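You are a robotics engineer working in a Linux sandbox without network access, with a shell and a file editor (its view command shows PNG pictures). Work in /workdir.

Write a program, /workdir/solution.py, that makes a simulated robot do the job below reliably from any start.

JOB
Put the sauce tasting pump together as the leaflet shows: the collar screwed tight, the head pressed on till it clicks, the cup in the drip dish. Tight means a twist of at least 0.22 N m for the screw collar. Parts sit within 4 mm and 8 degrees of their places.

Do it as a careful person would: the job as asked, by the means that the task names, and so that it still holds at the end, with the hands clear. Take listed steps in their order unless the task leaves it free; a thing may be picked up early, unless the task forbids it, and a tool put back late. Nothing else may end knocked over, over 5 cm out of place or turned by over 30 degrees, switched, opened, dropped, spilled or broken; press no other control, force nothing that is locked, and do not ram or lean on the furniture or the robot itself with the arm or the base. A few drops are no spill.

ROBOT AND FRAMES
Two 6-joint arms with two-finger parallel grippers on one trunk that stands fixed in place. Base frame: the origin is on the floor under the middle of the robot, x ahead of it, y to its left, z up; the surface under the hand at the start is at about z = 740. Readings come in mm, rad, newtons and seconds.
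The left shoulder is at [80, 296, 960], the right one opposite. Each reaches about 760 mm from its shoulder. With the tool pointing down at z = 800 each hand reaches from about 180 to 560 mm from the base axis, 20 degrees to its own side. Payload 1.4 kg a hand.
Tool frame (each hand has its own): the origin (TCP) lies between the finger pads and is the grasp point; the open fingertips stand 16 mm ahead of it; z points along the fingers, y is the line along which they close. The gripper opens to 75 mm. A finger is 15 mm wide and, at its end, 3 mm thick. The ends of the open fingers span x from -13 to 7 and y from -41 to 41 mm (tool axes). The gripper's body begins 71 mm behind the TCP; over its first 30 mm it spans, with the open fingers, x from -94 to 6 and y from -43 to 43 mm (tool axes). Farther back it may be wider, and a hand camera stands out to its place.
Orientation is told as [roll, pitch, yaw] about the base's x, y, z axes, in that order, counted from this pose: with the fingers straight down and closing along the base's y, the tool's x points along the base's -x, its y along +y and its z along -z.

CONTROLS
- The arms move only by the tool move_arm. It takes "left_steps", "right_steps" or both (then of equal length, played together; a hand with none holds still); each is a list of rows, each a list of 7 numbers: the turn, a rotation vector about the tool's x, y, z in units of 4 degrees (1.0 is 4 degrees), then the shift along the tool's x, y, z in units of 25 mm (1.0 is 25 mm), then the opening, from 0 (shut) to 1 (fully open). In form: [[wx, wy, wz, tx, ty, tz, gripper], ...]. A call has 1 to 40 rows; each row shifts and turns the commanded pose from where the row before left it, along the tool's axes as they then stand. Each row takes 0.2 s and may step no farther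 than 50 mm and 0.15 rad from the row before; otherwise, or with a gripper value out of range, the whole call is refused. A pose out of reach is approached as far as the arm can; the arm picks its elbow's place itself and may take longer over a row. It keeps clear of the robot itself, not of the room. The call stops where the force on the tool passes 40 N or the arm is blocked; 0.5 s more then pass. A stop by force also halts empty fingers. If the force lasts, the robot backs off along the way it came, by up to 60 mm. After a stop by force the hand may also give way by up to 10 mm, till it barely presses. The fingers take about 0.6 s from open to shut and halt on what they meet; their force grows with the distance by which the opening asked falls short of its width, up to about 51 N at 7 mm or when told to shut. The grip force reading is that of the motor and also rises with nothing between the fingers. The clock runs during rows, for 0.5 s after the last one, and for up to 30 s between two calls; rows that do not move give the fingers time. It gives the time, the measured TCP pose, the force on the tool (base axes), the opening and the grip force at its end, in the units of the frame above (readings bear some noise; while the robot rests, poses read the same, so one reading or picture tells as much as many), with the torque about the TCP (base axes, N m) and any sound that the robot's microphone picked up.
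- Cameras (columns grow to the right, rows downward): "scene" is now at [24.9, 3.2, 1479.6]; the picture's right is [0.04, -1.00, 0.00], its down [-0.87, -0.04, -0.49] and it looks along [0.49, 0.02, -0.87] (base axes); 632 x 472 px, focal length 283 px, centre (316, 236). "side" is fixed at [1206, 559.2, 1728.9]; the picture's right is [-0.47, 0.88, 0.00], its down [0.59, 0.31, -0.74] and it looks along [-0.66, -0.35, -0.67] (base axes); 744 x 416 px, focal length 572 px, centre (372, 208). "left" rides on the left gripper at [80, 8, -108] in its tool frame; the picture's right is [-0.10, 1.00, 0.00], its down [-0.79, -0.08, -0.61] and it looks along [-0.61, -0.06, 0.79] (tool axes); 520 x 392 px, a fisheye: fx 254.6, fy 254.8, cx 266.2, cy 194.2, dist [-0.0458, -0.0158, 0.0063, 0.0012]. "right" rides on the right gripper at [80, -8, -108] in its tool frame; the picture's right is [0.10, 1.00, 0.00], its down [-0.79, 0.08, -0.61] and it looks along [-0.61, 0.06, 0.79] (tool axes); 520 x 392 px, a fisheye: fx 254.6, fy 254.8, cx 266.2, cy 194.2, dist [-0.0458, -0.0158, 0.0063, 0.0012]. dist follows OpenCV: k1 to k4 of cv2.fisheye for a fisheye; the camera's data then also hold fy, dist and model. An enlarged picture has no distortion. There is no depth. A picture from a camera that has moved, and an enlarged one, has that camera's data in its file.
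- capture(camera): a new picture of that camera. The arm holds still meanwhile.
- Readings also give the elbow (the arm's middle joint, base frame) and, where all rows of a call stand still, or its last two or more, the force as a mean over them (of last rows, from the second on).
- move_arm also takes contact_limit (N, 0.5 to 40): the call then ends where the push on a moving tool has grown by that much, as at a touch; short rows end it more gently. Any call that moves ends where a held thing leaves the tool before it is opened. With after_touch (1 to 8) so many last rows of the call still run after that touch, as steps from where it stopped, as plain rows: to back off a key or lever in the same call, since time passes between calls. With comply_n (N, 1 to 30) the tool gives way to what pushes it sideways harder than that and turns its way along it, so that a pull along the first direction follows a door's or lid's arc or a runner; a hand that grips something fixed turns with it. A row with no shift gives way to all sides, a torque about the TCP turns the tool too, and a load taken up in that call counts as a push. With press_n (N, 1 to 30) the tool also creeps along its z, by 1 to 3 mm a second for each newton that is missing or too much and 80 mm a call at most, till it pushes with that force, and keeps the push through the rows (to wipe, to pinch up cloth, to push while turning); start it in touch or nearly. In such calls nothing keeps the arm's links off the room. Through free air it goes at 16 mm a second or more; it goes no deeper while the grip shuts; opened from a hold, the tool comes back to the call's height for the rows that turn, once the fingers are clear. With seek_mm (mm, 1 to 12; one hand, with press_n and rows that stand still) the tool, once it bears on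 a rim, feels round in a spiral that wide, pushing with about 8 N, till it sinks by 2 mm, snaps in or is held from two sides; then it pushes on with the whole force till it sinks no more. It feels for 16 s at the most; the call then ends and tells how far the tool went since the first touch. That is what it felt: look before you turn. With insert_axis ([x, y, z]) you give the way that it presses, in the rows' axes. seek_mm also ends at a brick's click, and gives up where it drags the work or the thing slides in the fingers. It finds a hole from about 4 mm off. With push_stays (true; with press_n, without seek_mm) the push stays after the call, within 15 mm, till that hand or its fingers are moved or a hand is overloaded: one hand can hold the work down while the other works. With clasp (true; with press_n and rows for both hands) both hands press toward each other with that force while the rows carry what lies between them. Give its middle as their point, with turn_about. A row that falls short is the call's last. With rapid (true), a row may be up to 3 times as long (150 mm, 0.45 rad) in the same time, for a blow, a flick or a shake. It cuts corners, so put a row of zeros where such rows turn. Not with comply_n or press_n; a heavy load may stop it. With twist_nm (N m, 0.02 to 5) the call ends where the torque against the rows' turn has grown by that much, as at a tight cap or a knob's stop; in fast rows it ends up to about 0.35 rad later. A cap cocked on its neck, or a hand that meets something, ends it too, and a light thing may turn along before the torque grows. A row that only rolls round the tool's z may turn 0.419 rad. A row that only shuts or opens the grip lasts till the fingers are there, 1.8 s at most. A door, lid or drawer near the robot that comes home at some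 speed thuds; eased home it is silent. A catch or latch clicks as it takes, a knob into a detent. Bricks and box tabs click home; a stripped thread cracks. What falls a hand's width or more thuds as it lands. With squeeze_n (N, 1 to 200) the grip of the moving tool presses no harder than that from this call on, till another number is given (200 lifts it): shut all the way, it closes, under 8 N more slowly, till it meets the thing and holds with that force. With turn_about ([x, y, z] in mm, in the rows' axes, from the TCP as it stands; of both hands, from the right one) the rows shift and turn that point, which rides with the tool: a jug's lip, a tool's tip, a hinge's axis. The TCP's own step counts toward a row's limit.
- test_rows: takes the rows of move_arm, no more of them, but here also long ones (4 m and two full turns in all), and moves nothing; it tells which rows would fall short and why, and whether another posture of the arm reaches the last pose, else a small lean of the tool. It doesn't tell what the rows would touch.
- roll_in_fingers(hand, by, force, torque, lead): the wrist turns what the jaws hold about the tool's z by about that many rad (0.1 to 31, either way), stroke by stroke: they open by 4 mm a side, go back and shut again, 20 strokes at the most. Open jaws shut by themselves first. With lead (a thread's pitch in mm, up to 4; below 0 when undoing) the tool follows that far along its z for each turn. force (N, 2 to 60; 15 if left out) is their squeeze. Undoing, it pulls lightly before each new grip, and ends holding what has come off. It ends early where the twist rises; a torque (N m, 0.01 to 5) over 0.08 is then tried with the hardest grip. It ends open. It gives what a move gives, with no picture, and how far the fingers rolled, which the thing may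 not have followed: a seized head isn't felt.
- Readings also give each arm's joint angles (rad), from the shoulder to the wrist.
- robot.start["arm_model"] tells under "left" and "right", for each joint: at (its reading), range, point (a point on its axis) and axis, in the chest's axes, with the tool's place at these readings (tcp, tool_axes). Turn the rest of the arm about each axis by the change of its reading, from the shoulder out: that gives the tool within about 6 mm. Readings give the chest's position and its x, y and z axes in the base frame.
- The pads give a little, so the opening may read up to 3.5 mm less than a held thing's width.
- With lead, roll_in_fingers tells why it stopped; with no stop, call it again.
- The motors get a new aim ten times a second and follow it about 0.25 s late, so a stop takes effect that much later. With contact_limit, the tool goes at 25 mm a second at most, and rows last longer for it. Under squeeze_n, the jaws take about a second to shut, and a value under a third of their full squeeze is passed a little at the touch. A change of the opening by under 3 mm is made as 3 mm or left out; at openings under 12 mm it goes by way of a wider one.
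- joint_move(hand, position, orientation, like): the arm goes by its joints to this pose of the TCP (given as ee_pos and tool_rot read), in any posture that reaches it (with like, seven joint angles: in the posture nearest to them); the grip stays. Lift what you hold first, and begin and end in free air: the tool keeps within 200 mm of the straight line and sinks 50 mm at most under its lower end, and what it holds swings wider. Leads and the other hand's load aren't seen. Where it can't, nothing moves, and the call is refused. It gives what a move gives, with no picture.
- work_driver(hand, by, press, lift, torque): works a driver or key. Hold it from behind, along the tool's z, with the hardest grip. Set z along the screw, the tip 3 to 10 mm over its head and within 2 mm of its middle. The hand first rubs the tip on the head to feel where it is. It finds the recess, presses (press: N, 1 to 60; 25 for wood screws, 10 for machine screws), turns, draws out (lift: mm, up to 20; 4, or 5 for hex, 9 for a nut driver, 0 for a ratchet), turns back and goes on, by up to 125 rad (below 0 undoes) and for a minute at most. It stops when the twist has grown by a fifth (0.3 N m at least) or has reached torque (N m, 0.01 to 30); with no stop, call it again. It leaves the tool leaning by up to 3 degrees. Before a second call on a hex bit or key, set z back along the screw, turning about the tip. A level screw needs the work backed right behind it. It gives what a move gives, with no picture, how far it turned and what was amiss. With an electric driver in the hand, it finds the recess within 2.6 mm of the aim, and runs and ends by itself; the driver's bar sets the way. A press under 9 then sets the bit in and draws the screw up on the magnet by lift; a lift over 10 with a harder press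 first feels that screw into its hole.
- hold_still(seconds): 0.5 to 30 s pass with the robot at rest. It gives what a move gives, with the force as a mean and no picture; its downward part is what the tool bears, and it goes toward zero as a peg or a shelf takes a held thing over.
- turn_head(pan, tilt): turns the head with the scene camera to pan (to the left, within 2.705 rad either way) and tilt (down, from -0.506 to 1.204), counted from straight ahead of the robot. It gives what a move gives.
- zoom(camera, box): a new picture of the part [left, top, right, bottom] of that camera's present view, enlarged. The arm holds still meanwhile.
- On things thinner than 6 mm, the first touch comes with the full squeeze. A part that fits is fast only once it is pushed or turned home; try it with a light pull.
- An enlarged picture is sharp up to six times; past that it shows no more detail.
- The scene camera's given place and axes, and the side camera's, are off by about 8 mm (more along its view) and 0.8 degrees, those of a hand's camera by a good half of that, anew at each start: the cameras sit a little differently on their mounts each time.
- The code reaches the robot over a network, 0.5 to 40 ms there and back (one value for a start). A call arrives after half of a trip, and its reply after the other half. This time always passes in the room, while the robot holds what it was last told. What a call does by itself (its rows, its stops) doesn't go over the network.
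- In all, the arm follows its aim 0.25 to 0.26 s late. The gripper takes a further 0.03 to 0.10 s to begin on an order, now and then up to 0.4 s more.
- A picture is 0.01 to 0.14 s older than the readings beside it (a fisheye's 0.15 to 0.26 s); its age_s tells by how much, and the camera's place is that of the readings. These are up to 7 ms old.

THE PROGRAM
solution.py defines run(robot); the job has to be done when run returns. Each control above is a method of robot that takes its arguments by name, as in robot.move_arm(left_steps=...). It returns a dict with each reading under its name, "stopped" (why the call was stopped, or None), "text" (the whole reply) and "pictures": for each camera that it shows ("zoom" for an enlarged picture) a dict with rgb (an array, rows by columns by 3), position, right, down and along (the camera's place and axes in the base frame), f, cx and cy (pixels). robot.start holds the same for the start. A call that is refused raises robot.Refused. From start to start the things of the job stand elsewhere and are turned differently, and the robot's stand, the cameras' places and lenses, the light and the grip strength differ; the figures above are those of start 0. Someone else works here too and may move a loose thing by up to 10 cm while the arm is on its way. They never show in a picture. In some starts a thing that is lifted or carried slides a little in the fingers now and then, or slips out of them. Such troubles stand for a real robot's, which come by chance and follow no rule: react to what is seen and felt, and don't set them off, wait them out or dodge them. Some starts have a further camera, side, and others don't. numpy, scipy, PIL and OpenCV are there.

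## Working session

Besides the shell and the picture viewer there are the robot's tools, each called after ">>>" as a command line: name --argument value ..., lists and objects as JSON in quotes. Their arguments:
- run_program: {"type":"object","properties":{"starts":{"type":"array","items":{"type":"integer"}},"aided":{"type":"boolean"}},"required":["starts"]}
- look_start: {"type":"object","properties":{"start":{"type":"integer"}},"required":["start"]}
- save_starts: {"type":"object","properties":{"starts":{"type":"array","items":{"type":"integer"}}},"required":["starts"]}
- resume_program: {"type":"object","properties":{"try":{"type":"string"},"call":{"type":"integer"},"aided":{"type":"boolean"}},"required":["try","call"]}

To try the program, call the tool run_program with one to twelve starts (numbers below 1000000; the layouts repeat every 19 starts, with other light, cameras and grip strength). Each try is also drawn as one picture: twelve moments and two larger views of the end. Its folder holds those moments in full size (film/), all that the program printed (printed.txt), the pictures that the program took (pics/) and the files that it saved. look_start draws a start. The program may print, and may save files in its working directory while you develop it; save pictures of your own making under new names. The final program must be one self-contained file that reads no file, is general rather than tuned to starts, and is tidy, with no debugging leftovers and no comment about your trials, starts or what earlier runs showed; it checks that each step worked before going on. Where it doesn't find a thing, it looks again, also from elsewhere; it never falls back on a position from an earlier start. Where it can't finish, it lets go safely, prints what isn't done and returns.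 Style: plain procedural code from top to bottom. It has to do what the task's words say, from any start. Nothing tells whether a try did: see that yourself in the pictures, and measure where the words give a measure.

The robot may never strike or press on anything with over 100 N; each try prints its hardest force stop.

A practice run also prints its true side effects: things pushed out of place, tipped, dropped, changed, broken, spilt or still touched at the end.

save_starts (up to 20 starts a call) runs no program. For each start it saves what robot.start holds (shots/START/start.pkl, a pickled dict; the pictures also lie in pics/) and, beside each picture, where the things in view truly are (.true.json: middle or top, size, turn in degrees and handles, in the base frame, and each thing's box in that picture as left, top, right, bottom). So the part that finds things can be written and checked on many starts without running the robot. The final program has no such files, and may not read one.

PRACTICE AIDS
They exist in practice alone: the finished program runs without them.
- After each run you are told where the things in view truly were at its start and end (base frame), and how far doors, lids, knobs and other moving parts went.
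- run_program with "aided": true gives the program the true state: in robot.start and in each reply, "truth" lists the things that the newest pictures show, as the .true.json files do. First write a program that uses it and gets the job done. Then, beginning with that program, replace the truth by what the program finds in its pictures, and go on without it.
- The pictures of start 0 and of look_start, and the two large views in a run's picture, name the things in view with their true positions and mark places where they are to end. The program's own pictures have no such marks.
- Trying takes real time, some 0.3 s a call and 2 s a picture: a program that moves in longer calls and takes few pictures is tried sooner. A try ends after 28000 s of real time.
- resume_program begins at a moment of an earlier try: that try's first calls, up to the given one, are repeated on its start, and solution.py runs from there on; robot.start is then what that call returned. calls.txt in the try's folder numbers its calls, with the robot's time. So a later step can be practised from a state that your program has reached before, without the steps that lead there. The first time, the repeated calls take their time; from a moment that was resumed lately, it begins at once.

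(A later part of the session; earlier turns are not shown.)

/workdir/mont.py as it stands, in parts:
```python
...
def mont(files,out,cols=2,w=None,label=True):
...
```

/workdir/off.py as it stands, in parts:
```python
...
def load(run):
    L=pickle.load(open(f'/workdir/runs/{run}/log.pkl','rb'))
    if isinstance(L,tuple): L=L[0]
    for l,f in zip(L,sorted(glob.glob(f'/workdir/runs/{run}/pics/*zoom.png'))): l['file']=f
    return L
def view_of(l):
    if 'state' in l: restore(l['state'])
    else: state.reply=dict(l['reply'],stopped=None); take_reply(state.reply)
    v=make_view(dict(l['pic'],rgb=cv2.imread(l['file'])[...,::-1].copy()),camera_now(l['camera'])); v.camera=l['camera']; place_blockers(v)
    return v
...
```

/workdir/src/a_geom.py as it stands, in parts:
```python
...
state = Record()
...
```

```bash
cd /workdir/src; cat c_vision.py d_arm.py
```

```text
# ---------------------------------------------------------------- edges in pictures

BINS = 12


def make_view(picture, camera_pose):
    """A picture with its sharp edges (soft shadows are played down) and their strength by direction."""
    image = np.sqrt(picture["rgb"].astype(np.float32) + 4)
    (gx, gy), (wide_x, wide_y) = ([cv2.Sobel(cv2.GaussianBlur(image, (0, 0), blur), -1, k, 1 - k, scale=1 / 8)
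                                   for k in (1, 0)] for blur in (0.8, 2.8))
    energy = (gx * gx + gy * gy).mean(2)
    sharp = 1.5 * np.clip(1 - np.sqrt((wide_x ** 2 + wide_y ** 2).mean(2) / (energy + 1e-6)), 0, 1)
    gain = sharp[..., None] / max(0.17, 3.5 * float(np.sqrt(np.percentile(energy, 35))))
    gx, gy = gx * gain, gy * gain
    xx, xy, yy = (gx * gx).mean(2), (gx * gy).mean(2), (gy * gy).mean(2)
    layers = []
    for angle in np.arange(BINS) * np.pi / BINS:
        c, s = float(np.cos(angle)), float(np.sin(angle))
        along = np.maximum(xx * c * c + 2 * xy * c * s + yy * s * s, 0)
        layer = np.tanh(np.maximum(np.sqrt(along) - np.sqrt(np.maximum(xx + yy - along, 0)), 0))
        layers.append(cv2.GaussianBlur(cv2.dilate(layer, np.ones((3, 3))), (0, 0), 1.0))
    return Record(T=camera_pose, f=picture["f"], middle=np.array([picture["cx"], picture["cy"]]) - 0.5,
                  size=np.array(image.shape[1::-1]), rgb=picture["rgb"], gx=gx, gy=gy, layers=np.array(layers),
                  blockers={})


def project(view, points):
    local = (points - view.T[:3, 3]) @ view.T[:3, :3]
    return view.middle + view.f * local[..., :2] / np.maximum(local[..., 2:], 1)


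def in_frame(view, pixels, border=3):
    return ((pixels > border) & (pixels < view.size - 1 - border)).all(-1)


def sample(image, pixels):
    pixels = pixels.astype(np.float32)
    return cv2.remap(image, pixels[..., 0], pixels[..., 1], cv2.INTER_LINEAR)


def shape_of(name):
    return finger_shapes(state.width[name]) if name in SIDE else SHAPES[name]


def visible_edges(view, name, T, spacing=5):
    """The contour of a thing at T, in its own frame, without what other things hide or the frame cuts off."""
    eye = spot(inv(T) @ view.T)
    points, tangents = contour(shape_of(name), eye, spacing * norm(eye) / view.f)
    world = carry(T, points)
    seen = in_frame(view, project(view, world))
    rays = world[:, None] + unit(spot(view.T) - world)[:, None] * RAY_STEPS
    for other, (shape, pose) in view.blockers.items():
        if other != name:
            seen[seen] = ~inside(shape, (rays[seen] - pose[:3, 3]) @ pose[:3, :3]).any(1)
    return points[seen], tangents[seen], seen.mean()


def pixels_and_normals(view, T, points, tangents):
    pixels = project(view, carry(T, points))
    return pixels, unit(project(view, carry(T, points + 0.1 * tangents)) - pixels)[:, ::-1] * [-1, 1]


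def direction_bins(normals):
    return np.round(np.arctan2(normals[:, 1], normals[:, 0]) * BINS / np.pi).astype(int) % BINS


def pixel_gradient(view, T, points):
    """How the pixels of these points change with a motion of T: an array of 2 x 6 matrices."""
    local = (points - view.T[:3, 3]) @ view.T[:3, :3]
    rows = view.T[:3, :2].T - (local[:, :2] / local[:, 2:])[..., None] * view.T[:3, 2]
    rows = rows * (view.f / local[:, 2])[:, None, None]
    return np.concatenate([np.cross((points - spot(T))[:, None], rows), rows], -1)


def surprise(prior, cov, T):
    drift = motion_between(prior, T)
    return drift @ np.linalg.solve(cov, drift)


def slide_onto_edges(view, T, points, tangents, cov):
    """T moved across the view, as far as its covariance allows, to where its edges match best, and that match."""
    pixels, normals = pixels_and_normals(view, T, points, tangents)
    middle = points.mean(0, keepdims=True)
    gradient = pixel_gradient(view, T, carry(T, middle))[0]
    pixel_cov = gradient @ cov @ gradient.T
    span = int(min(3 * np.sqrt(pixel_cov.diagonal().max()), 150)) + 2
    score = np.zeros((2 * span + 1, 2 * span + 1), np.float32)
    for (u, v), k in zip(np.round(pixels).astype(int) - span, direction_bins(normals)):
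        window = view.layers[k, max(v, 0):max(v + 2 * span + 1, 0), max(u, 0):max(u + 2 * span + 1, 0)]
        score[max(-v, 0):max(-v, 0) + window.shape[0], max(-u, 0):max(-u, 0) + window.shape[1]] += window
    (a, b), (_, c), offsets = *inv(pixel_cov + np.eye(2)), np.arange(-span, span + 1.0)
    score = score / len(points) - 0.005 * (a * offsets ** 2 + 2 * b * np.outer(offsets, offsets) + c * offsets[:, None] ** 2)
    goal = project(view, carry(T, middle))[0] + np.unravel_index(score.argmax(), score.shape)[::-1] - span
    for _ in range(3):
        T = nudged(T, cov @ gradient.T @ np.linalg.solve(pixel_cov, goal - project(view, carry(T, middle))[0]))
    return T, score.max()


def settle_on_edges(view, name, T, prior, cov, widths=(4, 3, 2, 2, 1.3, 1, 1)):
    """Moves a thing from T till its edges lie on those of the picture.

    Returns the pose, the share of its edges that match, and what the picture alone says about the pose:
    rows whose product with (motion from T, 1) is the misfit.
    """
    stiffness = np.eye(7)
    stiffness[1:, 1:] = inv(cov)
    for stage, width in enumerate(widths):
        if stage % 4 == 0:
            points, tangents, share = visible_edges(view, name, T)
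        if len(points) < 12:
            return Record(T=T, quality=0.0, share=0.0)
        pixels, normals = pixels_and_normals(view, T, points, tangents)
        steps = np.arange(-np.ceil(2.5 * width) - 1, np.ceil(2.5 * width) + 1.1, 0.5)
        probes = pixels[:, None] + normals[:, None] * steps[:, None]
        gx, gy, (nx, ny) = sample(view.gx, probes), sample(view.gy, probes), normals.T[..., None, None]
        across, along = (np.sqrt((g * g).mean(-1)) for g in (gx * nx + gy * ny, gx * ny - gy * nx))
        edge = np.maximum(across - along, 0)
        peak = (edge[:, 1:-1] >= edge[:, :-2]) & (edge[:, 1:-1] > edge[:, 2:])
        best = np.argmax(peak * np.tanh(edge[:, 1:-1] / 2.4) * np.exp(-steps[1:-1] ** 2 / (2 * width ** 2)), 1)
        before, top, after = (edge[np.arange(len(edge)), best + k] for k in range(3))
        miss = -steps[best + 1] - 0.25 * np.clip((before - after) / np.minimum(before - 2 * top + after, -1e-6), -1, 1)
        strength = np.tanh(top) ** 2 * peak[np.arange(len(edge)), best]
        world = carry(T, points)
        swelling = ((pixels - pixels.mean(0)) * normals).sum(1) * 0.15 / norm(world.std(0))
        J = np.column_stack([swelling, np.einsum("ni,nij->nj", normals, pixel_gradient(view, T, world))])
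        drift, left = np.r_[0, motion_between(prior, T)], miss
        for _ in range(4):
            weight = 0.5 * strength / (1 + (left / (0.6 * width)) ** 2) ** 2
            step = -np.linalg.solve(J.T @ (J * weight[:, None]) + stiffness, J.T @ (weight * miss) + stiffness @ drift)
            left = miss + J @ step
        T = nudged(T, step[1:])
    rows = np.column_stack([J, miss + J[:, 1:] @ step[1:]]) * np.sqrt(weight)[:, None]
    rows = np.linalg.qr(np.vstack([rows, np.eye(8)[0]]), mode="r")[1:7, 1:]
    quality = float((strength * np.exp(-left ** 2 / 3)).mean())
    return Record(T=T, quality=quality, share=share, rows=rows, middle=world.mean(0))


def sight(view, name, T, cov):
    """The best fit of a thing that is expected at T with this covariance."""
    points, tangents, _ = visible_edges(view, name, T)
    if len(points) < 12:
        return Record(T=T, quality=0.0, share=0.0)
    points, tangents = points[::len(points) // 120 + 1], tangents[::len(points) // 120 + 1]
    gradients = pixel_gradient(view, T, carry(T, points))
    mean = gradients.mean(0)
    unslid = cov - cov @ mean.T @ np.linalg.solve(mean @ cov @ mean.T + 0.01 * np.eye(2), mean @ cov)
    blur = np.sqrt(np.einsum("nij,jk,nik->n", gradients, unslid, gradients).mean())
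    motions = rng.multivariate_normal(np.zeros(6), unslid, int(np.clip(5 * blur - 8, 0, 60)), check_valid="ignore")
    starts = [slide_onto_edges(view, nudged(T, motion), points, tangents, cov) for motion in [np.zeros(6), *motions]]
    starts.sort(key=lambda start: -start[1])
    fits = [settle_on_edges(view, name, start, T, cov) for start, _ in starts[:2 + len(starts) // 15]]
    return max(fits, key=lambda fit: fit.quality - 0.003 * surprise(T, cov, fit.T))
# ---------------------------------------------------------------- the arms

LOWEST = np.array([-2.58, -1.535, 0.33, -1.536, 0.035, -2.059])
HIGHEST = np.array([3.0, 2.059, 3.054, 1.536, 3.107, 2.059])
PARKED = np.array([-0.5, -0.1, 1.55, 1.2, np.pi / 2, 0.0])
FLANGE = spin("y", 90 * DEG) @ shift(44, 0, 166.3)
DOWN = spin("y", np.pi)
CAMERA = {hand: axes([80, 7.8 * s, -108.2], [-0.098 * s, 0.995, 0], [-0.609, -0.06 * s, 0.791])
          for hand, s in SIDE.items()}
# An arm's errors, in order: each joint's offset, sag, sine term, cosine term and play, then the camera's mount.
PLAY, PLAY_SIZE, MOUNT = slice(23, 29), 0.002, slice(29, 35)
ERROR_MEANS = np.r_[np.zeros(6), 0.001, 0.001, 0.012, 0.014, 0.014, np.zeros(24)]
ERROR_SIZES = np.r_[0.015, [0.035] * 5, 0.002, 0.002, 0.005, 0.004, 0.002, [0.015] * 12, [PLAY_SIZE] * 6,
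                    [0.006] * 3, 3, 3, 7]


def links(hand, q):
    """Frames at joints 2 to 6 and of the tool, for one set of joint angles or many."""
    s, q = SIDE[hand], np.moveaxis(q, -1, 0)
    upper = shift(60, 300 * s, 960) @ spin("z", -s * q[0]) @ shift(20) @ spin("y", q[1])
    fore = upper @ shift(z=264) @ spin("y", q[2] - np.pi / 2)
    wrist = fore @ shift(245, 0, 60) @ spin("y", q[3])
    swivel = wrist @ shift(74) @ spin("z", s * (q[4] - np.pi / 2))
    roll = swivel @ spin("x", -s * q[5])
    return upper, fore, wrist, swivel, roll, roll @ FLANGE


def solve_joints(hand, T):
    """Joint angles for tool poses; an elbow angle of zero marks a pose that is too far."""
    s, roll = SIDE[hand], T @ inv(FLANGE)
    x, y, z = np.moveaxis(spot(roll) - [60, 300 * s, 960], -1, 0)
    heading = np.arctan2(y, x)
    M = spin("z", -heading) @ roll
    pitch = np.arctan2(-M[..., 2, 0], M[..., 0, 0])
    out, up, fore = np.hypot(x, y) - 20 - 74 * np.cos(pitch), z + 74 * np.sin(pitch), np.hypot(245, 60)
    bend = np.arccos(np.clip((out ** 2 + up ** 2 - 264 ** 2 - fore ** 2) / (2 * 264 * fore), -1, 1))
    shoulder = np.pi / 2 - np.arctan2(up, out) - np.arctan2(fore * np.sin(bend), 264 + fore * np.cos(bend))
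    elbow = (bend + np.arctan2(60, 245)) * (bend > 0)
    return np.stack([-s * heading, shoulder, elbow, pitch - shoulder - elbow + np.pi / 2,
                     np.pi / 2 + s * np.arcsin(np.clip(M[..., 1, 0], -1, 1)),
                     -s * np.arctan2(-M[..., 1, 2], M[..., 1, 1])], -1)


def joint_error(hand, q, known=None):
    """True less read joint angles."""
    errors, s = (known or state.known)[hand], SIDE[hand]
    upper, fore, wrist, swivel, roll, tool = links(hand, q)
    masses = [(1.2, spot(upper, z=132)), (1.0, spot(fore, 122, 0, 30)), (0.4, spot(swivel)),
              (0.35, spot(swivel, 30)), (0.6, spot(tool, -35, 0, -85))]
    loads = [0 * q[..., 0]]
    for k, (T, axis, sign) in enumerate([(upper, 1, 1), (fore, 1, 1), (wrist, 1, 1), (swivel, 2, s), (roll, 0, -s)]):
        arm = sum(mass * (place - T[..., :3, 3]) for mass, place in masses[k:])
        loads.append(0.00981 * sign * (arm[..., 0] * T[..., 1, axis] - arm[..., 1] * T[..., 0, axis]))
    sag = np.stack(loads, -1) * np.r_[0, errors[6:11]]
    return errors[:6] + sag + np.sin(q) * errors[11:17] + np.cos(q) * errors[17:23] + errors[PLAY]


def reading(hand):
    """The tool's pose as the arm itself reckons it."""
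    roll, pitch, yaw = state.reply[hand + "_tool_rot"]
    return shift(*state.reply[hand + "_ee_pos"]) @ spin("z", yaw) @ spin("y", pitch) @ spin("x", roll) @ DOWN


def joints_now(hand, known=None):
    return state.joints[hand] + joint_error(hand, state.joints[hand], known)


def as_read(hand, q):
    return q - joint_error(hand, q - joint_error(hand, q - joint_error(hand, q)))


def tool_now(hand, known=None):
    return links(hand, joints_now(hand, known))[-1]


def camera_mount(hand, known=None):
    return CAMERA[hand] @ nudged(EYE, (known or state.known)[hand][MOUNT])


def joint_slack(hand, q):
    """How far, in rad, these true joint angles are from the nearest stop and from the wrist's dead centre."""
    read = q - joint_error(hand, q)
    slack = np.minimum(np.minimum(read - LOWEST, HIGHEST - read).min(-1), q[..., 2] - LOWEST[2])
    return np.minimum(slack, 1.3 - np.abs(q[..., 4] - np.pi / 2))


# ---------------------------------------------------------------- what is believed
# state.known holds each arm's errors, the scene camera's pose and the pose of each thing that has been found
# (in the tool frame while it is held). state.doubt is their joint covariance. Each sighting corrects them all.

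SLOTS = {"left": np.arange(35), "right": np.arange(35, 70),
         **{name: 70 + 6 * k + np.arange(6) for k, name in enumerate(["scene", *SHAPES])}}


def pose_of(name, known=None):
    known = known or state.known
    if name in SIDE:
        return tool_now(name, known)
    return tool_now(state.held[name], known) @ known[name] if name in state.held else known[name]


def camera_now(camera, known=None):
    return pose_of(camera, known) @ (camera_mount(camera, known) if camera in SIDE else EYE)


def standing_things():
    return {name: T for name, T in state.known.items() if name in SHAPES and name not in state.held}


def assume(key, value, cov):
    """Replaces a belief by a new one that is independent of all the others."""
    state.known[key] = value
    state.doubt[SLOTS[key]] = state.doubt[:, SLOTS[key]] = 0
    loosen(key, cov)


def loosen(key, cov):
    state.doubt[np.ix_(SLOTS[key], SLOTS[key])] += cov


def forget(name):
    state.known.pop(name, None)
    state.held.pop(name, None)


def shake_play(hand, travelled):
    """What was learnt about the play of a joint fades as that joint moves."""
    kept, slots = np.exp(-np.abs(travelled) / 0.03), SLOTS[hand][PLAY]
    state.known[hand][PLAY] *= kept
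    state.doubt[slots] *= kept[:, None]
    state.doubt[:, slots] *= kept
    state.doubt[slots, slots] += (1 - kept ** 2) * PLAY_SIZE ** 2


def changed(value, step):
    return nudged(value, step) if value.ndim == 2 else value + step


def apparent(view, name, known=None):
    return view.T @ inv(camera_now(view.camera, known)) @ pose_of(name, known)


def expectation(view, name):
    """Where a thing should appear in a view, and how that changes with each belief."""
    T, H = apparent(view, name), np.zeros((6, len(state.doubt)))
    for key in {view.camera, name, state.held.get(name, name)}:
        for column, step in zip(SLOTS[key], 1e-4 * np.eye(len(SLOTS[key]))):
            known = {**state.known, key: changed(state.known[key], step)}
            H[:, column] = motion_between(T, apparent(view, name, known)) / 1e-4
    return T, H


def learn(view, fit, T, H):
    """Corrects all beliefs by a fit of the thing that was expected at T: a step of a Kalman filter."""
    rows, ray = fit.rows[:, :6], fit.middle - spot(view.T)
    flaws = spread(0.3, 0.3, 0.12, 0.12, fit.middle - spot(fit.T))
    flaws[3:, 3:] += 0.005 ** 2 * np.outer(ray, ray)
    A, misfit = rows @ H, fit.rows @ np.r_[motion_between(fit.T, T), 1]
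    total = A @ state.doubt @ A.T + rows @ flaws @ rows.T + np.eye(6)
    gain = np.linalg.solve(total, A @ state.doubt).T
    state.known = {key: changed(value, -gain[SLOTS[key]] @ misfit) for key, value in state.known.items()}
    state.doubt -= gain @ total @ gain.T
    state.doubt = (state.doubt + state.doubt.T) / 2
```

```bash
cd /workdir/src; cat e_clear.py f_move.py g_look.py h_plan.py
```

```text
# ---------------------------------------------------------------- keeping clear

HAND_BALLS = np.array(
    [(x, y, -80, 23) for x in (-78, -44, -10) for y in (-29, 0, 29)] + [(-44, 0, z, 35) for z in (-110, -138)]
    + [(x, 0, -112, 11) for x in (0, 20, 40, 60)] + [(80, 0, -108, 26)], float)
LINK_BALLS = [np.array(balls, float) for balls in (
    [(0, 0, 180, 55), (0, 0, 264, 60)],
    [(60, 0, 55, 55), (120, 0, 60, 48), (180, 0, 60, 48), (245, 0, 60, 50)],
    [(74, 0, 0, 46), (74, 0, 45, 46), (37, 0, 15, 46)])]
HAND_SHAPE = [block((-94, 6), (-43, 43), (-101, -57)), solid([(-170, 30), (-101, 30)], at=shift(-44)),
              block((66, 94), (-22, 22), (-122, -94)), block((-20, 66), (-10, 10), (-118, -104))]


def hand_balls(opening):
    """Balls (x, y, z, radius) that fill the gripper, in the tool frame."""
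    rows = []
    for z in (14.3, 9, 3, -4, -12, -22, -34, -48):
        edge, radius = np.interp(z, FINGER[:, 0], FINGER[:, 1]), np.interp(z, FINGER[:, 0], FINGER[:, 2]) / 2
        places = np.linspace(edge + radius, FINGER_BACK + 1 - radius, 4 if z < 0 else 3)
        rows += [(x, side * (opening / 2 + radius), z, radius) for x in places for side in (1, -1)]
    return np.vstack([rows, HAND_BALLS])


def part_balls(name, T):
    """Balls that fill a part at T."""
    rows = []
    for pose, half, corner in HULLS[name]:
        radius = norm(half[:2] - corner) + corner
        heights = np.linspace(-half[2], half[2], int(2 * half[2] / max(radius, 6)) + 2) * 0.8
        if radius < 15:
            rows += [(*spot(T @ pose, z=z), radius) for z in heights]
        else:
            rims = [ring(z, *(half[:2] - 4), max(corner - 4, 0), 0, 0)[::6] for z in heights]
            rows += [(*point, 5) for point in carry(T @ pose, np.vstack(rims))]
    return np.array(rows)


def arm_balls(hand, q, balls):
    """Centres and radii of the balls that fill an arm, with these balls riding on its tool."""
    frames = links(hand, q)
    centres = [carry(T, b[:, :3]) for T, b in zip((*frames[:3], frames[-1]), (*LINK_BALLS, balls))]
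    return np.concatenate(centres, -2), np.concatenate([b[:, 3] for b in (*LINK_BALLS, balls)])


def riding_balls(hand):
    """The gripper's balls as it stands, and those of what it holds."""
    held = [part_balls(name, state.known[name]) for name, holder in state.held.items() if holder == hand]
    return np.vstack([hand_balls(state.width[hand]), *held])


def obstacles(skip=(), moved=None):
    """Hulls of the furniture, the robot's trunk and the known things, some skipped or taken as moved."""
    known = {**standing_things(), **(moved or {})}
    out = hulls([block((-300, 158), (-435, 435), (795, 862)), solid([(860, 45), (1560, 45)])])
    out += [(shift(60, 300 * s, 925), np.array([55, 55, 65.0]), 55) for s in (1, -1)]
    if "stand" in known:
        room = [block((290, 900), (-900, 700), (0, 350)), block((-900, 900), (-900, -680), (0, 900))]
        out += [(known["stand"] @ T, half, corner) for T, half, corner in hulls(room)]
    return out + [(T @ pose, half, corner) for name, T in known.items() if name not in skip
                  for pose, half, corner in HULLS[name]]


def distance_to(boxes, centres, radii, horizon=60.0):
    """The least distance between each set of balls and these hulls, counted up to the horizon."""
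    least = np.full(centres.shape[:-2], horizon)
    flat, each = centres.reshape(-1, 3), np.broadcast_to(radii, centres.shape[:-1]).ravel()
    for T, half, corner in boxes:
        extent = np.abs(T[:3, :3]) @ half + horizon
        near = np.flatnonzero(np.abs(flat[:, 2] - T[2, 3]) < extent[2] + each)
        near = near[(np.abs(flat[near, :2] - T[:2, 3]) < extent[:2] + each[near, None]).all(1)]
        np.minimum.at(least.reshape(-1), near // len(radii), hull_distance(T, half, corner, flat[near]) - each[near])
    return least


def clearance(hand, q, balls, boxes, other_q=None):
    """How far the arm stays from the table, these hulls and the other arm, for each set of joint angles."""
    centres, radii = arm_balls(hand, q, balls)
    least = np.minimum(distance_to(boxes, centres, radii), (centres[..., 2] - radii).min(-1) - TABLE)
    other = OTHER[hand]
    theirs, sizes = arm_balls(other, joints_now(other) if other_q is None else other_q, riding_balls(other))
    apart = cdist(centres.reshape(-1, 3), theirs[sizes > 4]) - sizes[sizes > 4]
    return np.minimum(least, (apart.min(1).reshape(centres.shape[:-1]) - radii).min(-1) - 10)


# ---------------------------------------------------------------- moving
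# state.aim holds the pose each arm was last told. The soft joints trail it, the more the harder the tool presses.

def take_reply(reply):
    state.reply = reply
    for hand in SIDE:
        joints = solve_joints(hand, reading(hand))
        shake_play(hand, joints - state.joints.get(hand, joints))
        state.joints[hand], state.width[hand] = joints, reply[hand + "_opening"]
        if reply["stopped"] or hand not in state.aim:
            state.aim[hand] = reading(hand)


def command(name, **arguments):
    try:
        take_reply(getattr(state.robot, name)(**arguments))
    except state.robot.Refused as refusal:
        raise Trouble(f"the robot refused a call: {refusal}")


def play(hand, aims, **options):
    """Leads an arm's aim through these poses."""
    for first in range(0, len(aims), 40):
        poses = np.array([state.aim[hand], *aims[first:first + 40]])
        steps = inv(poses[:-1]) @ poses[1:]
        turns = Rotation.from_matrix(steps[:, :3, :3]).as_rotvec() / (4 * DEG)
        rows = np.column_stack([turns, steps[:, :3, 3] / 25, np.full(len(steps), state.grip[hand])])
        command("move_arm", **{hand + "_steps": rows.tolist()}, **options)
        if state.reply["stopped"]:
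            raise Trouble(f"the {hand} arm was stopped: {state.reply['stopped']}")
        state.aim[hand] = poses[-1]


def lag(hand):
    return motion_between(reading(hand), state.aim[hand])


def eased(count):
    """Shares of a move after each of its rows, starting and ending gently."""
    pace = np.minimum(np.minimum(np.arange(count), np.arange(count)[::-1]) + 1, 3)
    return np.cumsum(pace) / pace.sum()


def sweep(hand, goal):
    """Goes to these true joint angles along a straight line in joint space."""
    start, end = solve_joints(hand, state.aim[hand]), as_read(hand, goal)
    poses = links(hand, np.linspace(start, end, 21))[-1]
    pace = np.abs([norm(motion_between(A, B).reshape(2, 3), axis=1) for A, B in zip(poses, poses[1:])]).max(0)
    count = int(20 * max(pace[0] / 0.13, pace[1] / 38)) + 3
    play(hand, links(hand, start + eased(count)[:, None] * (end - start))[-1])


def way_to(hand, T):
    """The change of the reading that brings the tool to T."""
    q = solve_joints(hand, T)
    if joint_slack(hand, q) < -0.005:
        raise Trouble(f"a place is out of the {hand} arm's reach")
    return motion_between(reading(hand), links(hand, as_read(hand, q))[-1])


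def shove(hand, motion, pace=12.0):
    """Moves the aim along a straight line, by up to pace mm a row."""
    count = int(max(norm(motion[3:]) / pace, norm(motion[:3]) / 0.1) * 1.3) + 1
    play(hand, [nudged(state.aim[hand], motion * share) for share in eased(count)])


def relax(hand):
    """Takes the push out of the arm."""
    shove(hand, -lag(hand))


def reach(hand, T, within_mm=0.7):
    """Takes the tool straight to T and takes up what the soft joints leave."""
    for _ in range(10):
        motion = way_to(hand, T)
        if norm(motion[3:]) < within_mm and norm(motion[:3]) < within_mm * DEG:
            break
        shove(hand, motion)
        if norm(lag(hand)[3:]) > 12:
            relax(hand)
            raise Trouble(f"the {hand} hand met something")


def lower(hand, T, step=3.0, press=7.0):
    """Takes the tool down to T, or till it trails its aim by press mm. Returns the height that is still missing."""
    while True:
        left = spot(tool_now(hand))[2] - T[2, 3]
        if left < 0.5 or -lag(hand)[5] > press:
            return left
        motion = way_to(hand, shift(z=left - min(step, left + 0.5)) @ T)
        motion[:5] *= 0.7
        motion[3:5] = np.clip(motion[3:5] + lag(hand)[3:5], -6, 6) - lag(hand)[3:5]
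        shove(hand, motion)


def rise(hand, height):
    shove(hand, way_to(hand, shift(z=height) @ tool_now(hand)) - lag(hand), 10)


def route(hand, goal, margin=30.0):
    """Joint angles to pass through, clear of everything known: the shortest way over random stations."""
    start, balls, boxes = joints_now(hand), riding_balls(hand), obstacles()
    ends = clearance(hand, np.array([start, goal]), balls, boxes)
    for count, scatter in ((0, 0), (120, 0.25), (250, 0.5), (400, 0.8)):
        extra = start + rng.random((count, 1)) * (goal - start) + rng.normal(0, scatter, (count, 6))
        nodes = np.vstack([start, goal, extra, PARKED])
        good = (joint_slack(hand, nodes) > 0.05) & (clearance(hand, nodes, balls, boxes) > margin)
        nodes = np.vstack([nodes[:2], nodes[2:][good[2:]]])
        weights = [1.5, 1.5, 1.2, 0.8, 0.6, 0.4]
        lengths, cleared = cdist(nodes * weights, nodes * weights) + 0.1, set()
        for _ in range(1 + count):
            before = shortest_path(lengths, indices=1, return_predecessors=True)[1]
            way = [0]
            while way[-1] != 1 and before[0] >= 0:
                way.append(before[way[-1]])
            legs = [leg for leg in zip(way, way[1:]) if leg not in cleared]
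            if before[0] < 0:
                break
            if not legs:
                return nodes[way[1:]]
            a, b = legs[0]
            line = np.linspace(nodes[a], nodes[b], int(lengths[a, b] / 0.05) + 3)
            from_ends = cdist(spot(links(hand, line)[-1]), spot(links(hand, nodes[:2])[-1]))
            needed = np.minimum(margin, (np.minimum(ends, 0.6 * ends) - 1 + 0.15 * from_ends).min(1))
            if (clearance(hand, line, balls, boxes) > needed).all():
                cleared.add((a, b))
            else:
                lengths[a, b] = lengths[b, a] = 0
    raise NoWay(f"there is no clear way for the {hand} arm")


def travel(hand, goal, margin=30.0):
    if np.abs(joints_now(hand) - goal).max() > 0.03:
        for station in route(hand, goal, margin):
            sweep(hand, station)


def set_fingers(hand, opening, squeeze=200):
    """Opens the fingers to so many mm, or shuts them with a squeeze of so many newtons."""
    state.grip[hand] = min(opening / 75, 1.0)
    play(hand, [state.aim[hand]] * 3, squeeze_n=squeeze)


# ---------------------------------------------------------------- looking

GOOD_FIT = {"spring": 0.33, "ball": 0.35, "cup": 0.36, "dish": 0.36, "stand": 0.5}


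def photograph(camera, point, radius):
    """An enlarged view of the ball with this radius about a point."""
    lens = state.robot.start["pictures"][camera]
    if camera != "scene":
        command("hold_still", seconds=0.5)
    local = spot(inv(camera_now(camera)), *point)
    if camera == "scene":
        middle, half = lens["f"] * local[:2] / local[2], lens["f"] * radius / local[2] * np.array([4 / 3, 1])
    else:
        angle = np.arctan2(norm(local[:2]), local[2])
        bent = angle * (1 + np.polyval([*lens["dist"][::-1], 0], angle ** 2))
        middle, half = lens["f"] * bent * unit(local[:2]), np.full(2, lens["f"] * radius / norm(local))
    size = np.array(lens["rgb"].shape[1::-1])
    half = np.minimum(half * max(1, size[0] / 12 / half[0]), size / 2)
    middle = np.clip(middle + [lens["cx"], lens["cy"]], half, size - half)
    box = np.round(np.r_[middle - half, middle + half]).astype(int).tolist()
    view = make_view(state.robot.zoom(camera=camera, box=box)["pictures"]["zoom"], camera_now(camera))
    view.camera = camera
    return view


def place_blockers(view):
    view.blockers = {name: (SHAPES[name], apparent(view, name)) for name in state.known if name in SHAPES}
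    for hand in SIDE:
        shape = finger_shapes(state.width[hand]) + HAND_SHAPE * (hand != view.camera)
        view.blockers[hand] = (shape, apparent(view, hand))


def recognise(view, name, allowance=None):
    """Looks for a thing where it is believed to be, or within an allowance of that, and learns from it.

    Returns True if it is there, False if it is not, and None if too little of it would show.
    """
    place_blockers(view)
    T, H = expectation(view, name)
    extra = 0 if allowance is None else H[:, SLOTS[name]] @ allowance @ H[:, SLOTS[name]].T
    cov = 2 * H @ state.doubt @ H.T + extra + spread(0.3, 0.3, 0.3, 0.3)
    fit = sight(view, name, T, cov)
    report(view, name, T, cov, fit)
    if fit.quality < GOOD_FIT.get(name, 0.42) or surprise(T, cov, fit.T) > 30:
        return False if fit.share > 0.25 else None
    if allowance is not None:
        loosen(name, allowance)
    learn(view, fit, T, H)
    return True


def middle_of(name):
    return spot(pose_of(name), *MIDDLES[name])


def viewpoints(hand, point, directions, distance, scatter, margin, count=900):
    """Clear joint angles from which the hand's camera sees a point past its fingers, with how well each one does."""
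    looks = unit(directions[rng.integers(len(directions), size=count)] + rng.normal(0, scatter, (count, 3)))
    ranges = distance * rng.uniform(1, 1.35, count)
    cameras = axes(point - looks * ranges[:, None], rng.normal(size=(count, 3)), looks)
    q = solve_joints(hand, cameras @ spin("x", -rng.uniform(20, 27, count) * DEG) @ inv(camera_mount(hand)))
    good = joint_slack(hand, q) > 0.08
    good[good] = clearance(hand, q[good], riding_balls(hand), obstacles()) > margin
    sight_lines = point - looks[good, None] * (ranges[good, None] * np.linspace(0.25, 1, 16))[..., None]
    theirs, sizes = arm_balls(OTHER[hand], joints_now(OTHER[hand]), HAND_BALLS)
    past_arm = (norm(sight_lines[:, :, None] - theirs, axis=-1) - sizes).min((1, 2), initial=99)
    good[good] = np.minimum(distance_to(obstacles(SEATS), sight_lines, np.zeros(16)), past_arm) > 15
    cost = 3 * cdist(looks, directions).min(1) + ranges / distance + 0.15 * norm(q - joints_now(hand), axis=1)
    return q[good][np.argsort(cost[good])]


def look_from(hand, point, directions, distance, margin=30.0):
    """Brings a hand's camera to where it looks at a point as nearly along one of these directions as it can."""
    for scatter in (0.15, 0.3, 0.6):
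        for q in viewpoints(hand, point, unit(np.array(directions, float)), distance, scatter, margin)[:2]:
            with suppress(NoWay):
                return travel(hand, q, margin)
    raise NoWay(f"the {hand} camera cannot get a view")


def calibrate(hand):
    """The hand looks at its own fingers, and at the stand from several sides."""
    count, s = 0, SIDE[hand]
    for x, y in ((0.3, -0.2), (0, 0.25), (0.7, -0.1), (0.1, -0.7), (0.6, -0.6)) * 2:
        look_from(hand, middle_of("stand"), [(x, s * y, -1)], 260 if count else 300, 30 if count else 55)
        if count < 2:
            set_fingers(hand, (75, 30)[count])
            recognise(photograph(hand, spot(tool_now(hand)), state.width[hand] / 2 + 24), hand)
            set_fingers(hand, 75)
        count += bool(recognise(photograph(hand, middle_of("stand"), 120 if count else 150), "stand"))
        if count == 5:
            break
    travel(hand, PARKED)
    if count < 3:
        raise Trouble(f"the {hand} camera does not make out the stand")


# ---------------------------------------------------------------- choosing how to hold a part

# In the leaflet's order: what each part goes onto, its pose there when the hand lets go, how far above that it first
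# meets anything, and the turn in degrees after which it fits again.
SEATS = {
    "jar": Record(on="stand", at=shift(z=10), entry=30, turn=90),
    "barrel": Record(on="jar", at=shift(z=7.1), entry=98, turn=15),
    "ball": Record(on="barrel", at=shift(z=121), entry=0, turn=15),
    "spring": Record(on="barrel", at=shift(z=95), entry=17, turn=15),
    "piston": Record(on="barrel", at=shift(z=88), entry=24, turn=15),
    "collar": Record(on="jar", at=shift(z=97), entry=68, turn=15),
    "head": Record(on="piston", at=shift(z=53), entry=14, turn=360),
    "dish": Record(on="stand", at=shift(-73.4, 0, 10) @ spin("z", 90 * DEG), entry=5, turn=180),
    "cup": Record(on="dish", at=shift(z=3.2), entry=13, turn=15),
}
# Where the fingers close on a part: the heights on its axis, the point of the pads that goes there, its width (a pair
# for a part with flat sides), the room the open fingers leave and the squeeze.
GRIPS = {
    "jar": Record(heights=(64, 74), pad=(-3, 0, 4), widths=(56, 56), room=19, squeeze=30),
    "barrel": Record(heights=(106, 112), pad=(-2, 0, 6), widths=(27,), room=26, squeeze=30),
    "ball": Record(heights=(0, 0), pad=(0, 0, 11.5), widths=(12,), room=16, squeeze=10),
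    "spring": Record(heights=(30, 32), pad=(-2, 0, 8), widths=(18,), room=18, squeeze=10),
    "piston": Record(heights=(52, 58), pad=(-2, 0, 7), widths=(11,), room=20, squeeze=25),
    "collar": Record(heights=(12, 13), pad=(-1, 0, 10), widths=(51.4,), room=20, squeeze=30),
    "head": Record(heights=(28, 28), pad=(-2, 0, 8), widths=(38,), room=20, squeeze=40),
    "dish": Record(heights=(15, 15), pad=(-0.5, 0, 11.5), widths=(52, 60), room=15, squeeze=15),
    "cup": Record(heights=(34, 35), pad=(-2, 0, 8), widths=(44,), room=18, squeeze=4),
}
HOVER, LIFT, RELEASE = 16.0, 70.0, 9.0


def seat_of(name):
    """The pose at which the hand lets go of a part."""
    T = pose_of(SEATS[name].on) @ SEATS[name].at
    return axes(spot(T), -pose_of("stand")[:3, 0], UP) if name == "head" else T


def turned_copies(name, T):
    """The poses of a part that serve as well as T."""
    copies = T @ spin("z", np.arange(0, 360, SEATS[name].turn) * DEG)
    return copies @ spin("y", rng.uniform(-0.6, 0.6, len(copies))) if name == "ball" else copies


def sample_grasps(name, side, count):
    """Tool poses in a part's frame at which the fingers, closing on this side of it, touch nothing else of it."""
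    grip = GRIPS[name]
    azimuths = rng.uniform(0, 360, count) if len(grip.widths) == 1 else 180 * rng.integers(2, size=count) + 90 * side
    tilts = rng.uniform(-1, 1, count) * (25 if name == "ball" else 115)
    grasps = (shift(z=rng.uniform(*grip.heights, count)) @ spin("z", azimuths * DEG) @ spin("y", tilts * DEG)
              @ DOWN @ inv(shift(*grip.pad)))
    balls = hand_balls(grip.widths[side] + 3)
    return grasps[distance_to(HULLS[name], carry(grasps, balls[:, :3]), balls[:, 3], 5.0) > 1.3]


def awkwardness(hand, tools, rises, opening, boxes):
    """How near the arm comes to its stops or to touching anything on a vertical line over each tool pose.

    Zero is ideal; from 1 on it will not do.
    """
    q, balls = solve_joints(hand, shift(z=np.array(rises))[:, None] @ tools), hand_balls(opening)
    balls[:, 3] += 10 * (balls[:, 3] > 10)
    cost = np.exp((0.045 - joint_slack(hand, q).min(0)) / 0.08) + (tools[:, 2, 1] / 0.25) ** 2
    good = np.flatnonzero(cost < 1)
    cost[good[250:]], good = 9, good[:250]
    cost[good] += np.exp((0.5 - clearance(hand, q[:, good], balls, boxes, PARKED).min(0)) / 3)
    return cost


def best_carry(name, start, goal, entry, hands=tuple(SIDE)):
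    """The easiest way to take a part from one pose to another: a hand, a grasp and the turn of the goal."""
    grip, goals, best = GRIPS[name], turned_copies(name, goal), Record(cost=np.inf)
    first = 5 if name == "ball" else 0
    for side, width in enumerate(grip.widths):
        grasps, opening = sample_grasps(name, side, 5000), min(width + grip.room, 75)
        for hand in hands:
            reached = joint_slack(hand, solve_joints(hand, start @ grasps)) > 0.045
            landing = joint_slack(hand, solve_joints(hand, goals[:, None] @ grasps[reached])) > 0.045
            fit = grasps[reached][landing.any(0)]
            picking = awkwardness(hand, start @ fit, (first, 12, 30, LIFT), opening, obstacles(moved={name: start}))
            for k in np.argsort(picking)[:40]:
                if picking[k] < min(1, best.cost):
                    rises = (0, entry / 2, entry + HOVER)
                    placing = awkwardness(hand, goals @ fit[k], rises, width + RELEASE, obstacles([name]))
                    if placing.min() < 1 and picking[k] + placing.min() < best.cost:
                        best = Record(cost=picking[k] + placing.min(), name=name, hand=hand, start=start, grasp=fit[k],
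                                      goal=goals[placing.argmin()], width=width, opening=opening, entry=entry)
    return best
```

```bash
cd /workdir/src; cat z_debug.py y_grip.py; cat ../off.py; cat /tmp/plan19.py; ls ../runs/013_start0 ../runs/013_start0/pics | head -80
```

```text
import pickle, time, traceback
np.set_printoptions(precision=2, suppress=True, linewidth=170)
LOG = []
NAMES = {"square pump jar": "jar", "pump barrel": "barrel", "valve ball": "ball", "pump spring": "spring", "pump piston": "piston",
         "screw collar": "collar", "pump head": "head", "drip dish": "dish", "tasting cup": "cup", "pump stand": "stand",
         "drying board": "board", "pump leaflet": "leaflet"}
def truth_pose(t):
    n = NAMES[t["name"]]; c = np.array(t["centre"]); yaw = t["yaw"] * DEG; tilt = t["tilt"] * DEG
    if n == "stand": return shift(c[0], c[1], 740) @ spin("z", yaw + 90 * DEG) @ shift(33)
    if n == "board": return shift(c[0], c[1], 740) @ spin("z", yaw + 90 * DEG)
    if n == "leaflet": return shift(c[0], c[1], 740) @ spin("z", yaw + 90 * DEG) @ shift(-96)
    if n == "ball": return shift(*c)
    if n == "head": return shift(*c) @ spin("z", yaw - 90 * DEG) @ shift(-28.3, 0, -16)
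    if tilt > 0.8: return shift(*c) @ spin("z", yaw - 90 * DEG) @ spin("y", tilt) @ shift(z=-t["size"][2] / 2)
    return shift(*c) @ spin("z", yaw) @ shift(z=-t["size"][2] / 2)
def draw(view, items, scale=1, gamma=0.8):
    im = cv2.resize((255 * (view.rgb / 255.) ** gamma).astype(np.uint8), None, fx=scale, fy=scale, interpolation=cv2.INTER_CUBIC)
    for name, T, *col in items:
        for u in project(view, carry(T, visible_edges(view, name, T)[0])):
            cv2.circle(im, tuple(int(round(((a + .5) * scale - .5) * 16)) for a in u), 13, col[0] if col else (255, 0, 255), -1, cv2.LINE_AA, 4)
    return im
import copy
def snapshot():
    d={k:copy.deepcopy(v) for k,v in vars(state).items() if k not in("robot","reply")}
    d["reply"]={a:b for a,b in state.reply.items() if a not in("pictures","truth")}; d["doubt"]=d["doubt"].astype(np.float64)
    return d
def restore(d):
    for k,v in d.items(): setattr(state,k,copy.deepcopy(v))
VERBOSE=True
def report(view,name,T,cov,fit):
    m=motion_between(T,fit.T); m[3:]=spot(fit.T,*MIDDLES.get(name,(0,0,0)))-spot(T,*MIDDLES.get(name,(0,0,0)))
    if LOG: LOG[-1].setdefault("fits",[]).append((name,T,fit.T,fit.quality))
    if VERBOSE: print(f"      #{len(LOG)-1} {view.camera[0]} {name} q{fit.quality:.2f} sh{fit.share:.2f} s{surprise(T,cov,fit.T):.0f} d{np.round(m[:3]/DEG,1)}{np.round(m[3:],1)}")
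class Spy:
    def __init__(self, robot): self.r = robot; self.start = robot.start; self.Refused = robot.Refused; self.calls = 0; self.truth = {NAMES[t['name']]: t for t in robot.start.get('truth', []) if t['name'] in NAMES}
    def __getattr__(self, name):
        def f(**k):
            r = getattr(self.r, name)(**k); self.calls += 1
            for t in r.get("truth", []):
                if t["name"] in NAMES: self.truth[NAMES[t["name"]]] = t
            if name == "zoom":
                p = r["pictures"]["zoom"]
                LOG.append(dict(camera=k["camera"], call=self.calls, pic={a: b for a, b in p.items() if a != "rgb"}, truth=r.get("truth"), state=snapshot()))
            elif r.get("stopped") or "out of reach" in r["text"] or "sound" in r["text"]:
                print("   !!", self.calls, name, r.get("stopped"), [l for l in r["text"].split("\n") if "reach" in l or "sound" in l])
            return r
        return f
def begin(robot):
    state.robot, state.known, state.held, state.doubt = robot, {}, {}, np.zeros((148, 148))
    state.joints, state.width, state.aim, state.grip = {}, {}, {}, {hand: 1.0 for hand in SIDE}
    for hand in SIDE:
        assume(hand, ERROR_MEANS.copy(), np.diag(ERROR_SIZES ** 2))
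    take_reply(robot.start)
def aided_survey():
    robot=state.robot
    for h in SIDE: travel(h, PARKED)
    command("turn_head", pan=0, tilt=1.05)
    p = robot.capture(camera="scene")["pictures"]["scene"]
    assume("scene", axes(p["position"], p["right"], p["along"]), spread(0.6, 0.6, 6, 8))
    photograph("scene", np.array([450, 0, 740.]), 300)
    T = {n: truth_pose(t) for n, t in robot.truth.items()}
    assume("stand", T["stand"], spread(0.02, 1, 10, 0.3))
    recognise(photograph("scene", middle_of("stand"), 110), "stand")
    photograph("scene", spot(T["stand"], 120, 200, 130), 240)
    views=[photograph("scene", spot(T["stand"], x, y), 150) for x in (-160, 60) for y in (-400, -130, 130, 400)]
    T = {n: truth_pose(t) for n, t in robot.truth.items()}
    for n in T:
        if n=="stand": continue
        lying=robot.truth[n]["tilt"]>3
        assume(n, T[n], spread(3 if lying else .3, 3 if n in("jar","dish","head","board","barrel","leaflet") else 10 if n=="spring" else .3, 4, 1.5 if lying else .3, T[n][:3,:3]@MIDDLES[n]))
    for n in T:
        if n not in("stand","leaflet"): recognise(min(views,key=lambda v:np.abs(project(v,middle_of(n))/v.size-.5).max()),n)
def against_truth():
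    print("   off truth:",{n:np.round(middle_of(n)-spot(truth_pose(t),*MIDDLES[n])).tolist() for n,t in state.robot.truth.items() if n in state.known and n!="leaflet"})
def run(robot):
    begin(Spy(robot))
    try:
        aided_survey(); against_truth()
        for h in SIDE: calibrate(h); against_truth()
        for yaw,tilt in ((-60,-30),(30,-30),(-110,10)):
            T=shift(360,80,900)@spin("z",yaw*DEG)@spin("y",tilt*DEG)@DOWN
            q=solve_joints("left",T); print(joint_slack("left",q)); travel("right",PARKED); travel("left",q)
            c=spot(tool_now("left"),-20,0,-70); photograph("scene",c,150)
            for d,o in (((0,1,0),75),((.6,1,-.3),20),((0,1,-.8),75)):
                look_from("right",c,[d],330); set_fingers("left",o); photograph("right",c,160)
    except Exception: traceback.print_exc()
    pickle.dump(LOG, open("log.pkl", "wb"))
import glob,sys,json
for f in sorted(glob.glob('/workdir/src/[a-x]_*.py'))+['/workdir/src/z_debug.py']: exec(compile(open(f).read(),f,'exec'))
sys.path.insert(0,'/workdir')
from mont import mont
def blank():
    state.known={h:ERROR_MEANS.copy() for h in SIDE}; state.held={}; state.doubt=np.zeros((148,148)); state.grip={h:1. for h in SIDE}; state.width={h:75. for h in SIDE}; state.joints={h:PARKED.copy() for h in SIDE}; state.aim={}
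def layout(k):
    blank(); t=json.load(open('/workdir/truth19.json'))[str(k)]
    for n,x in t.items():
        if n in NAMES: state.known[NAMES[n]]=truth_pose(x)
    if 'stand' not in state.known: state.known['stand']=shift(*{1:(391,-50),16:(441,0)}[k],740)
    if 'leaflet' not in state.known: state.known['leaflet']=state.known['stand']@shift(75,230)
def load(run):
    L=pickle.load(open(f'/workdir/runs/{run}/log.pkl','rb'))
    if isinstance(L,tuple): L=L[0]
    for l,f in zip(L,sorted(glob.glob(f'/workdir/runs/{run}/pics/*zoom.png'))): l['file']=f
    return L
def view_of(l):
    if 'state' in l: restore(l['state'])
    else: state.reply=dict(l['reply'],stopped=None); take_reply(state.reply)
    v=make_view(dict(l['pic'],rgb=cv2.imread(l['file'])[...,::-1].copy()),camera_now(l['camera'])); v.camera=l['camera']; place_blockers(v)
    return v
def truths(L):
    return {NAMES[t['name']]:t for l in L for t in (l['truth'] or []) if t['name'] in NAMES}
exec(open('/workdir/off.py').read())
for k in range(19):
    layout(k); out=[]; t0=time.time()
    for n in SEATS:
        if n not in state.known: continue
        b=best_carry(n,state.known[n],seat_of(n),SEATS[n].entry)
        tilt=lambda T:int(np.degrees(np.arccos(-T[2,2]))*np.sign(-T[2,0]))
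        out.append(f"{n[:4]} "+(f"{b.hand[0]} {b.cost:.2f} {tilt(b.start@b.grasp)}/{tilt(b.goal@b.grasp)}" if b.cost<9 else "NONE"))
        state.known[n]=seat_of(n)
        if n in('ball','spring'): forget(n)
    print(k,'|'.join(out),round(time.time()-t0))
../runs/013_start0:
calls.txt
film
film.png
log.pkl
pics
printed.txt
solution.py

../runs/013_start0/pics:
000_left.json
000_left.png
000_right.json
000_right.png
000_scene.json
000_scene.png
000_side.json
000_side.png
005_scene.json
005_scene.png
006_zoom.json
006_zoom.png
007_zoom.json
007_zoom.png
008_zoom.json
008_zoom.png
009_zoom.json
009_zoom.png
010_zoom.json
010_zoom.png
011_zoom.json
011_zoom.png
012_zoom.json
012_zoom.png
013_zoom.json
013_zoom.png
014_zoom.json
014_zoom.png
015_zoom.json
015_zoom.png
016_zoom.json
016_zoom.png
021_zoom.json
021_zoom.png
024_zoom.json
024_zoom.png
029_zoom.json
029_zoom.png
033_zoom.json
033_zoom.png
036_zoom.json
036_zoom.png
040_zoom.json
040_zoom.png
044_zoom.json
044_zoom.png
050_zoom.json
050_zoom.png
053_zoom.json
053_zoom.png
058_zoom.json
058_zoom.png
062_zoom.json
062_zoom.png
066_zoom.json
066_zoom.png
069_zoom.json
069_zoom.png
073_zoom.json
073_zoom.png
077_zoom.json
077_zoom.png
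082_zoom.json
082_zoom.png
087_zoom.json
087_zoom.png
092_zoom.json
092_zoom.png
096_zoom.json
096_zoom.png
```

View /workdir/start0/pics/000_side.png

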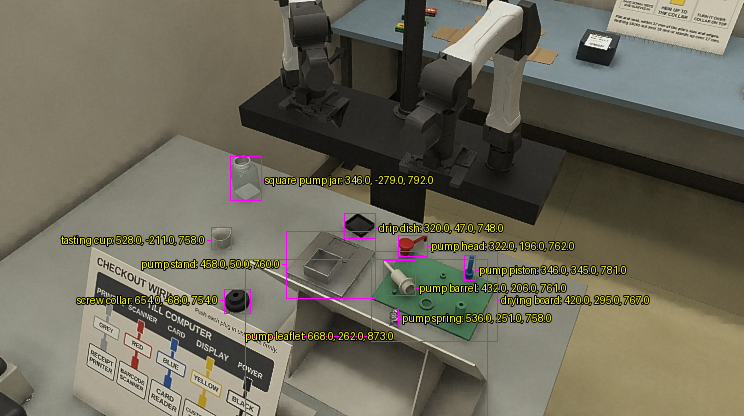

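View /workdir/start0/pics/000_scene.png

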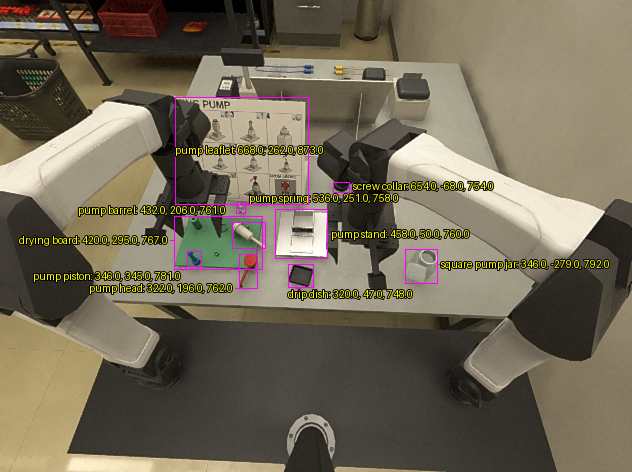

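```bash
cd /workdir; cat mont.py; cat > /tmp/g1.py <<'E'
exec(open('/workdir/off.py').read())
L=load('013_start0'); print(len(L))
ims=[]
for k in range(25,37):
    v=view_of(L[k]); im=(255*(v.rgb/255.)**0.5).astype(np.uint8).copy()
    ims.append(im); print(k,im.shape,state.width)
mont(ims[:4],2,'/workdir/m.png') if False else None
import itertools
def grid(ims,n,w=640):
    ims=[cv2.resize(i,(w,int(w*i.shape[0]/i.shape[1]))) for i in ims]; h=max(i.shape[0] for i in ims)
    ims=[np.pad(i,((0,h-i.shape[0]),(0,0),(0,0))) for i in ims]
    while len(ims)%n: ims.append(0*ims[0])
    return np.vstack([np.hstack(ims[i:i+n]) for i in range(0,len(ims),n)])
cv2.imwrite('/workdir/m.png',grid(ims,4,480)[...,::-1])
E
python3 /tmp/g1.py
```

```text
import sys
from PIL import Image, ImageDraw
def mont(files,out,cols=2,w=None,label=True):
    ims=[Image.open(f).convert('RGB') if isinstance(f,str) else Image.fromarray(f) for f in files]
    if w: ims=[i.resize((w,int(i.height*w/i.width)),Image.LANCZOS) for i in ims]
    W=max(i.width for i in ims);H=max(i.height for i in ims)
    rows=(len(ims)+cols-1)//cols
    M=Image.new('RGB',(W*cols,H*rows))
    for k,i in enumerate(ims):
        M.paste(i,(k%cols*W,k//cols*H))
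        if label and isinstance(files[k],str): ImageDraw.Draw(M).text((k%cols*W+2,k//cols*H+2),files[k].replace('runs/','').replace('pics/','')[-34:],fill=(255,255,0))
    M.save(out)
if __name__=='__main__':
    mont(sys.argv[4:],sys.argv[1],int(sys.argv[2]),int(sys.argv[3]) or None)
37
25 (472, 632, 3) {'left': 74.9, 'right': 74.9}
26 (520, 520, 3) {'left': 74.9, 'right': 74.9}
27 (520, 520, 3) {'left': 19.8, 'right': 74.9}
28 (520, 520, 3) {'left': 74.9, 'right': 74.9}
29 (472, 632, 3) {'left': 74.9, 'right': 74.9}
30 (520, 520, 3) {'left': 74.9, 'right': 74.9}
31 (520, 520, 3) {'left': 20.2, 'right': 74.9}
32 (520, 520, 3) {'left': 74.9, 'right': 74.9}
33 (472, 632, 3) {'left': 74.9, 'right': 74.9}
34 (520, 520, 3) {'left': 74.9, 'right': 74.9}
35 (520, 520, 3) {'left': 20.5, 'right': 74.9}
36 (520, 520, 3) {'left': 74.6, 'right': 74.9}
```

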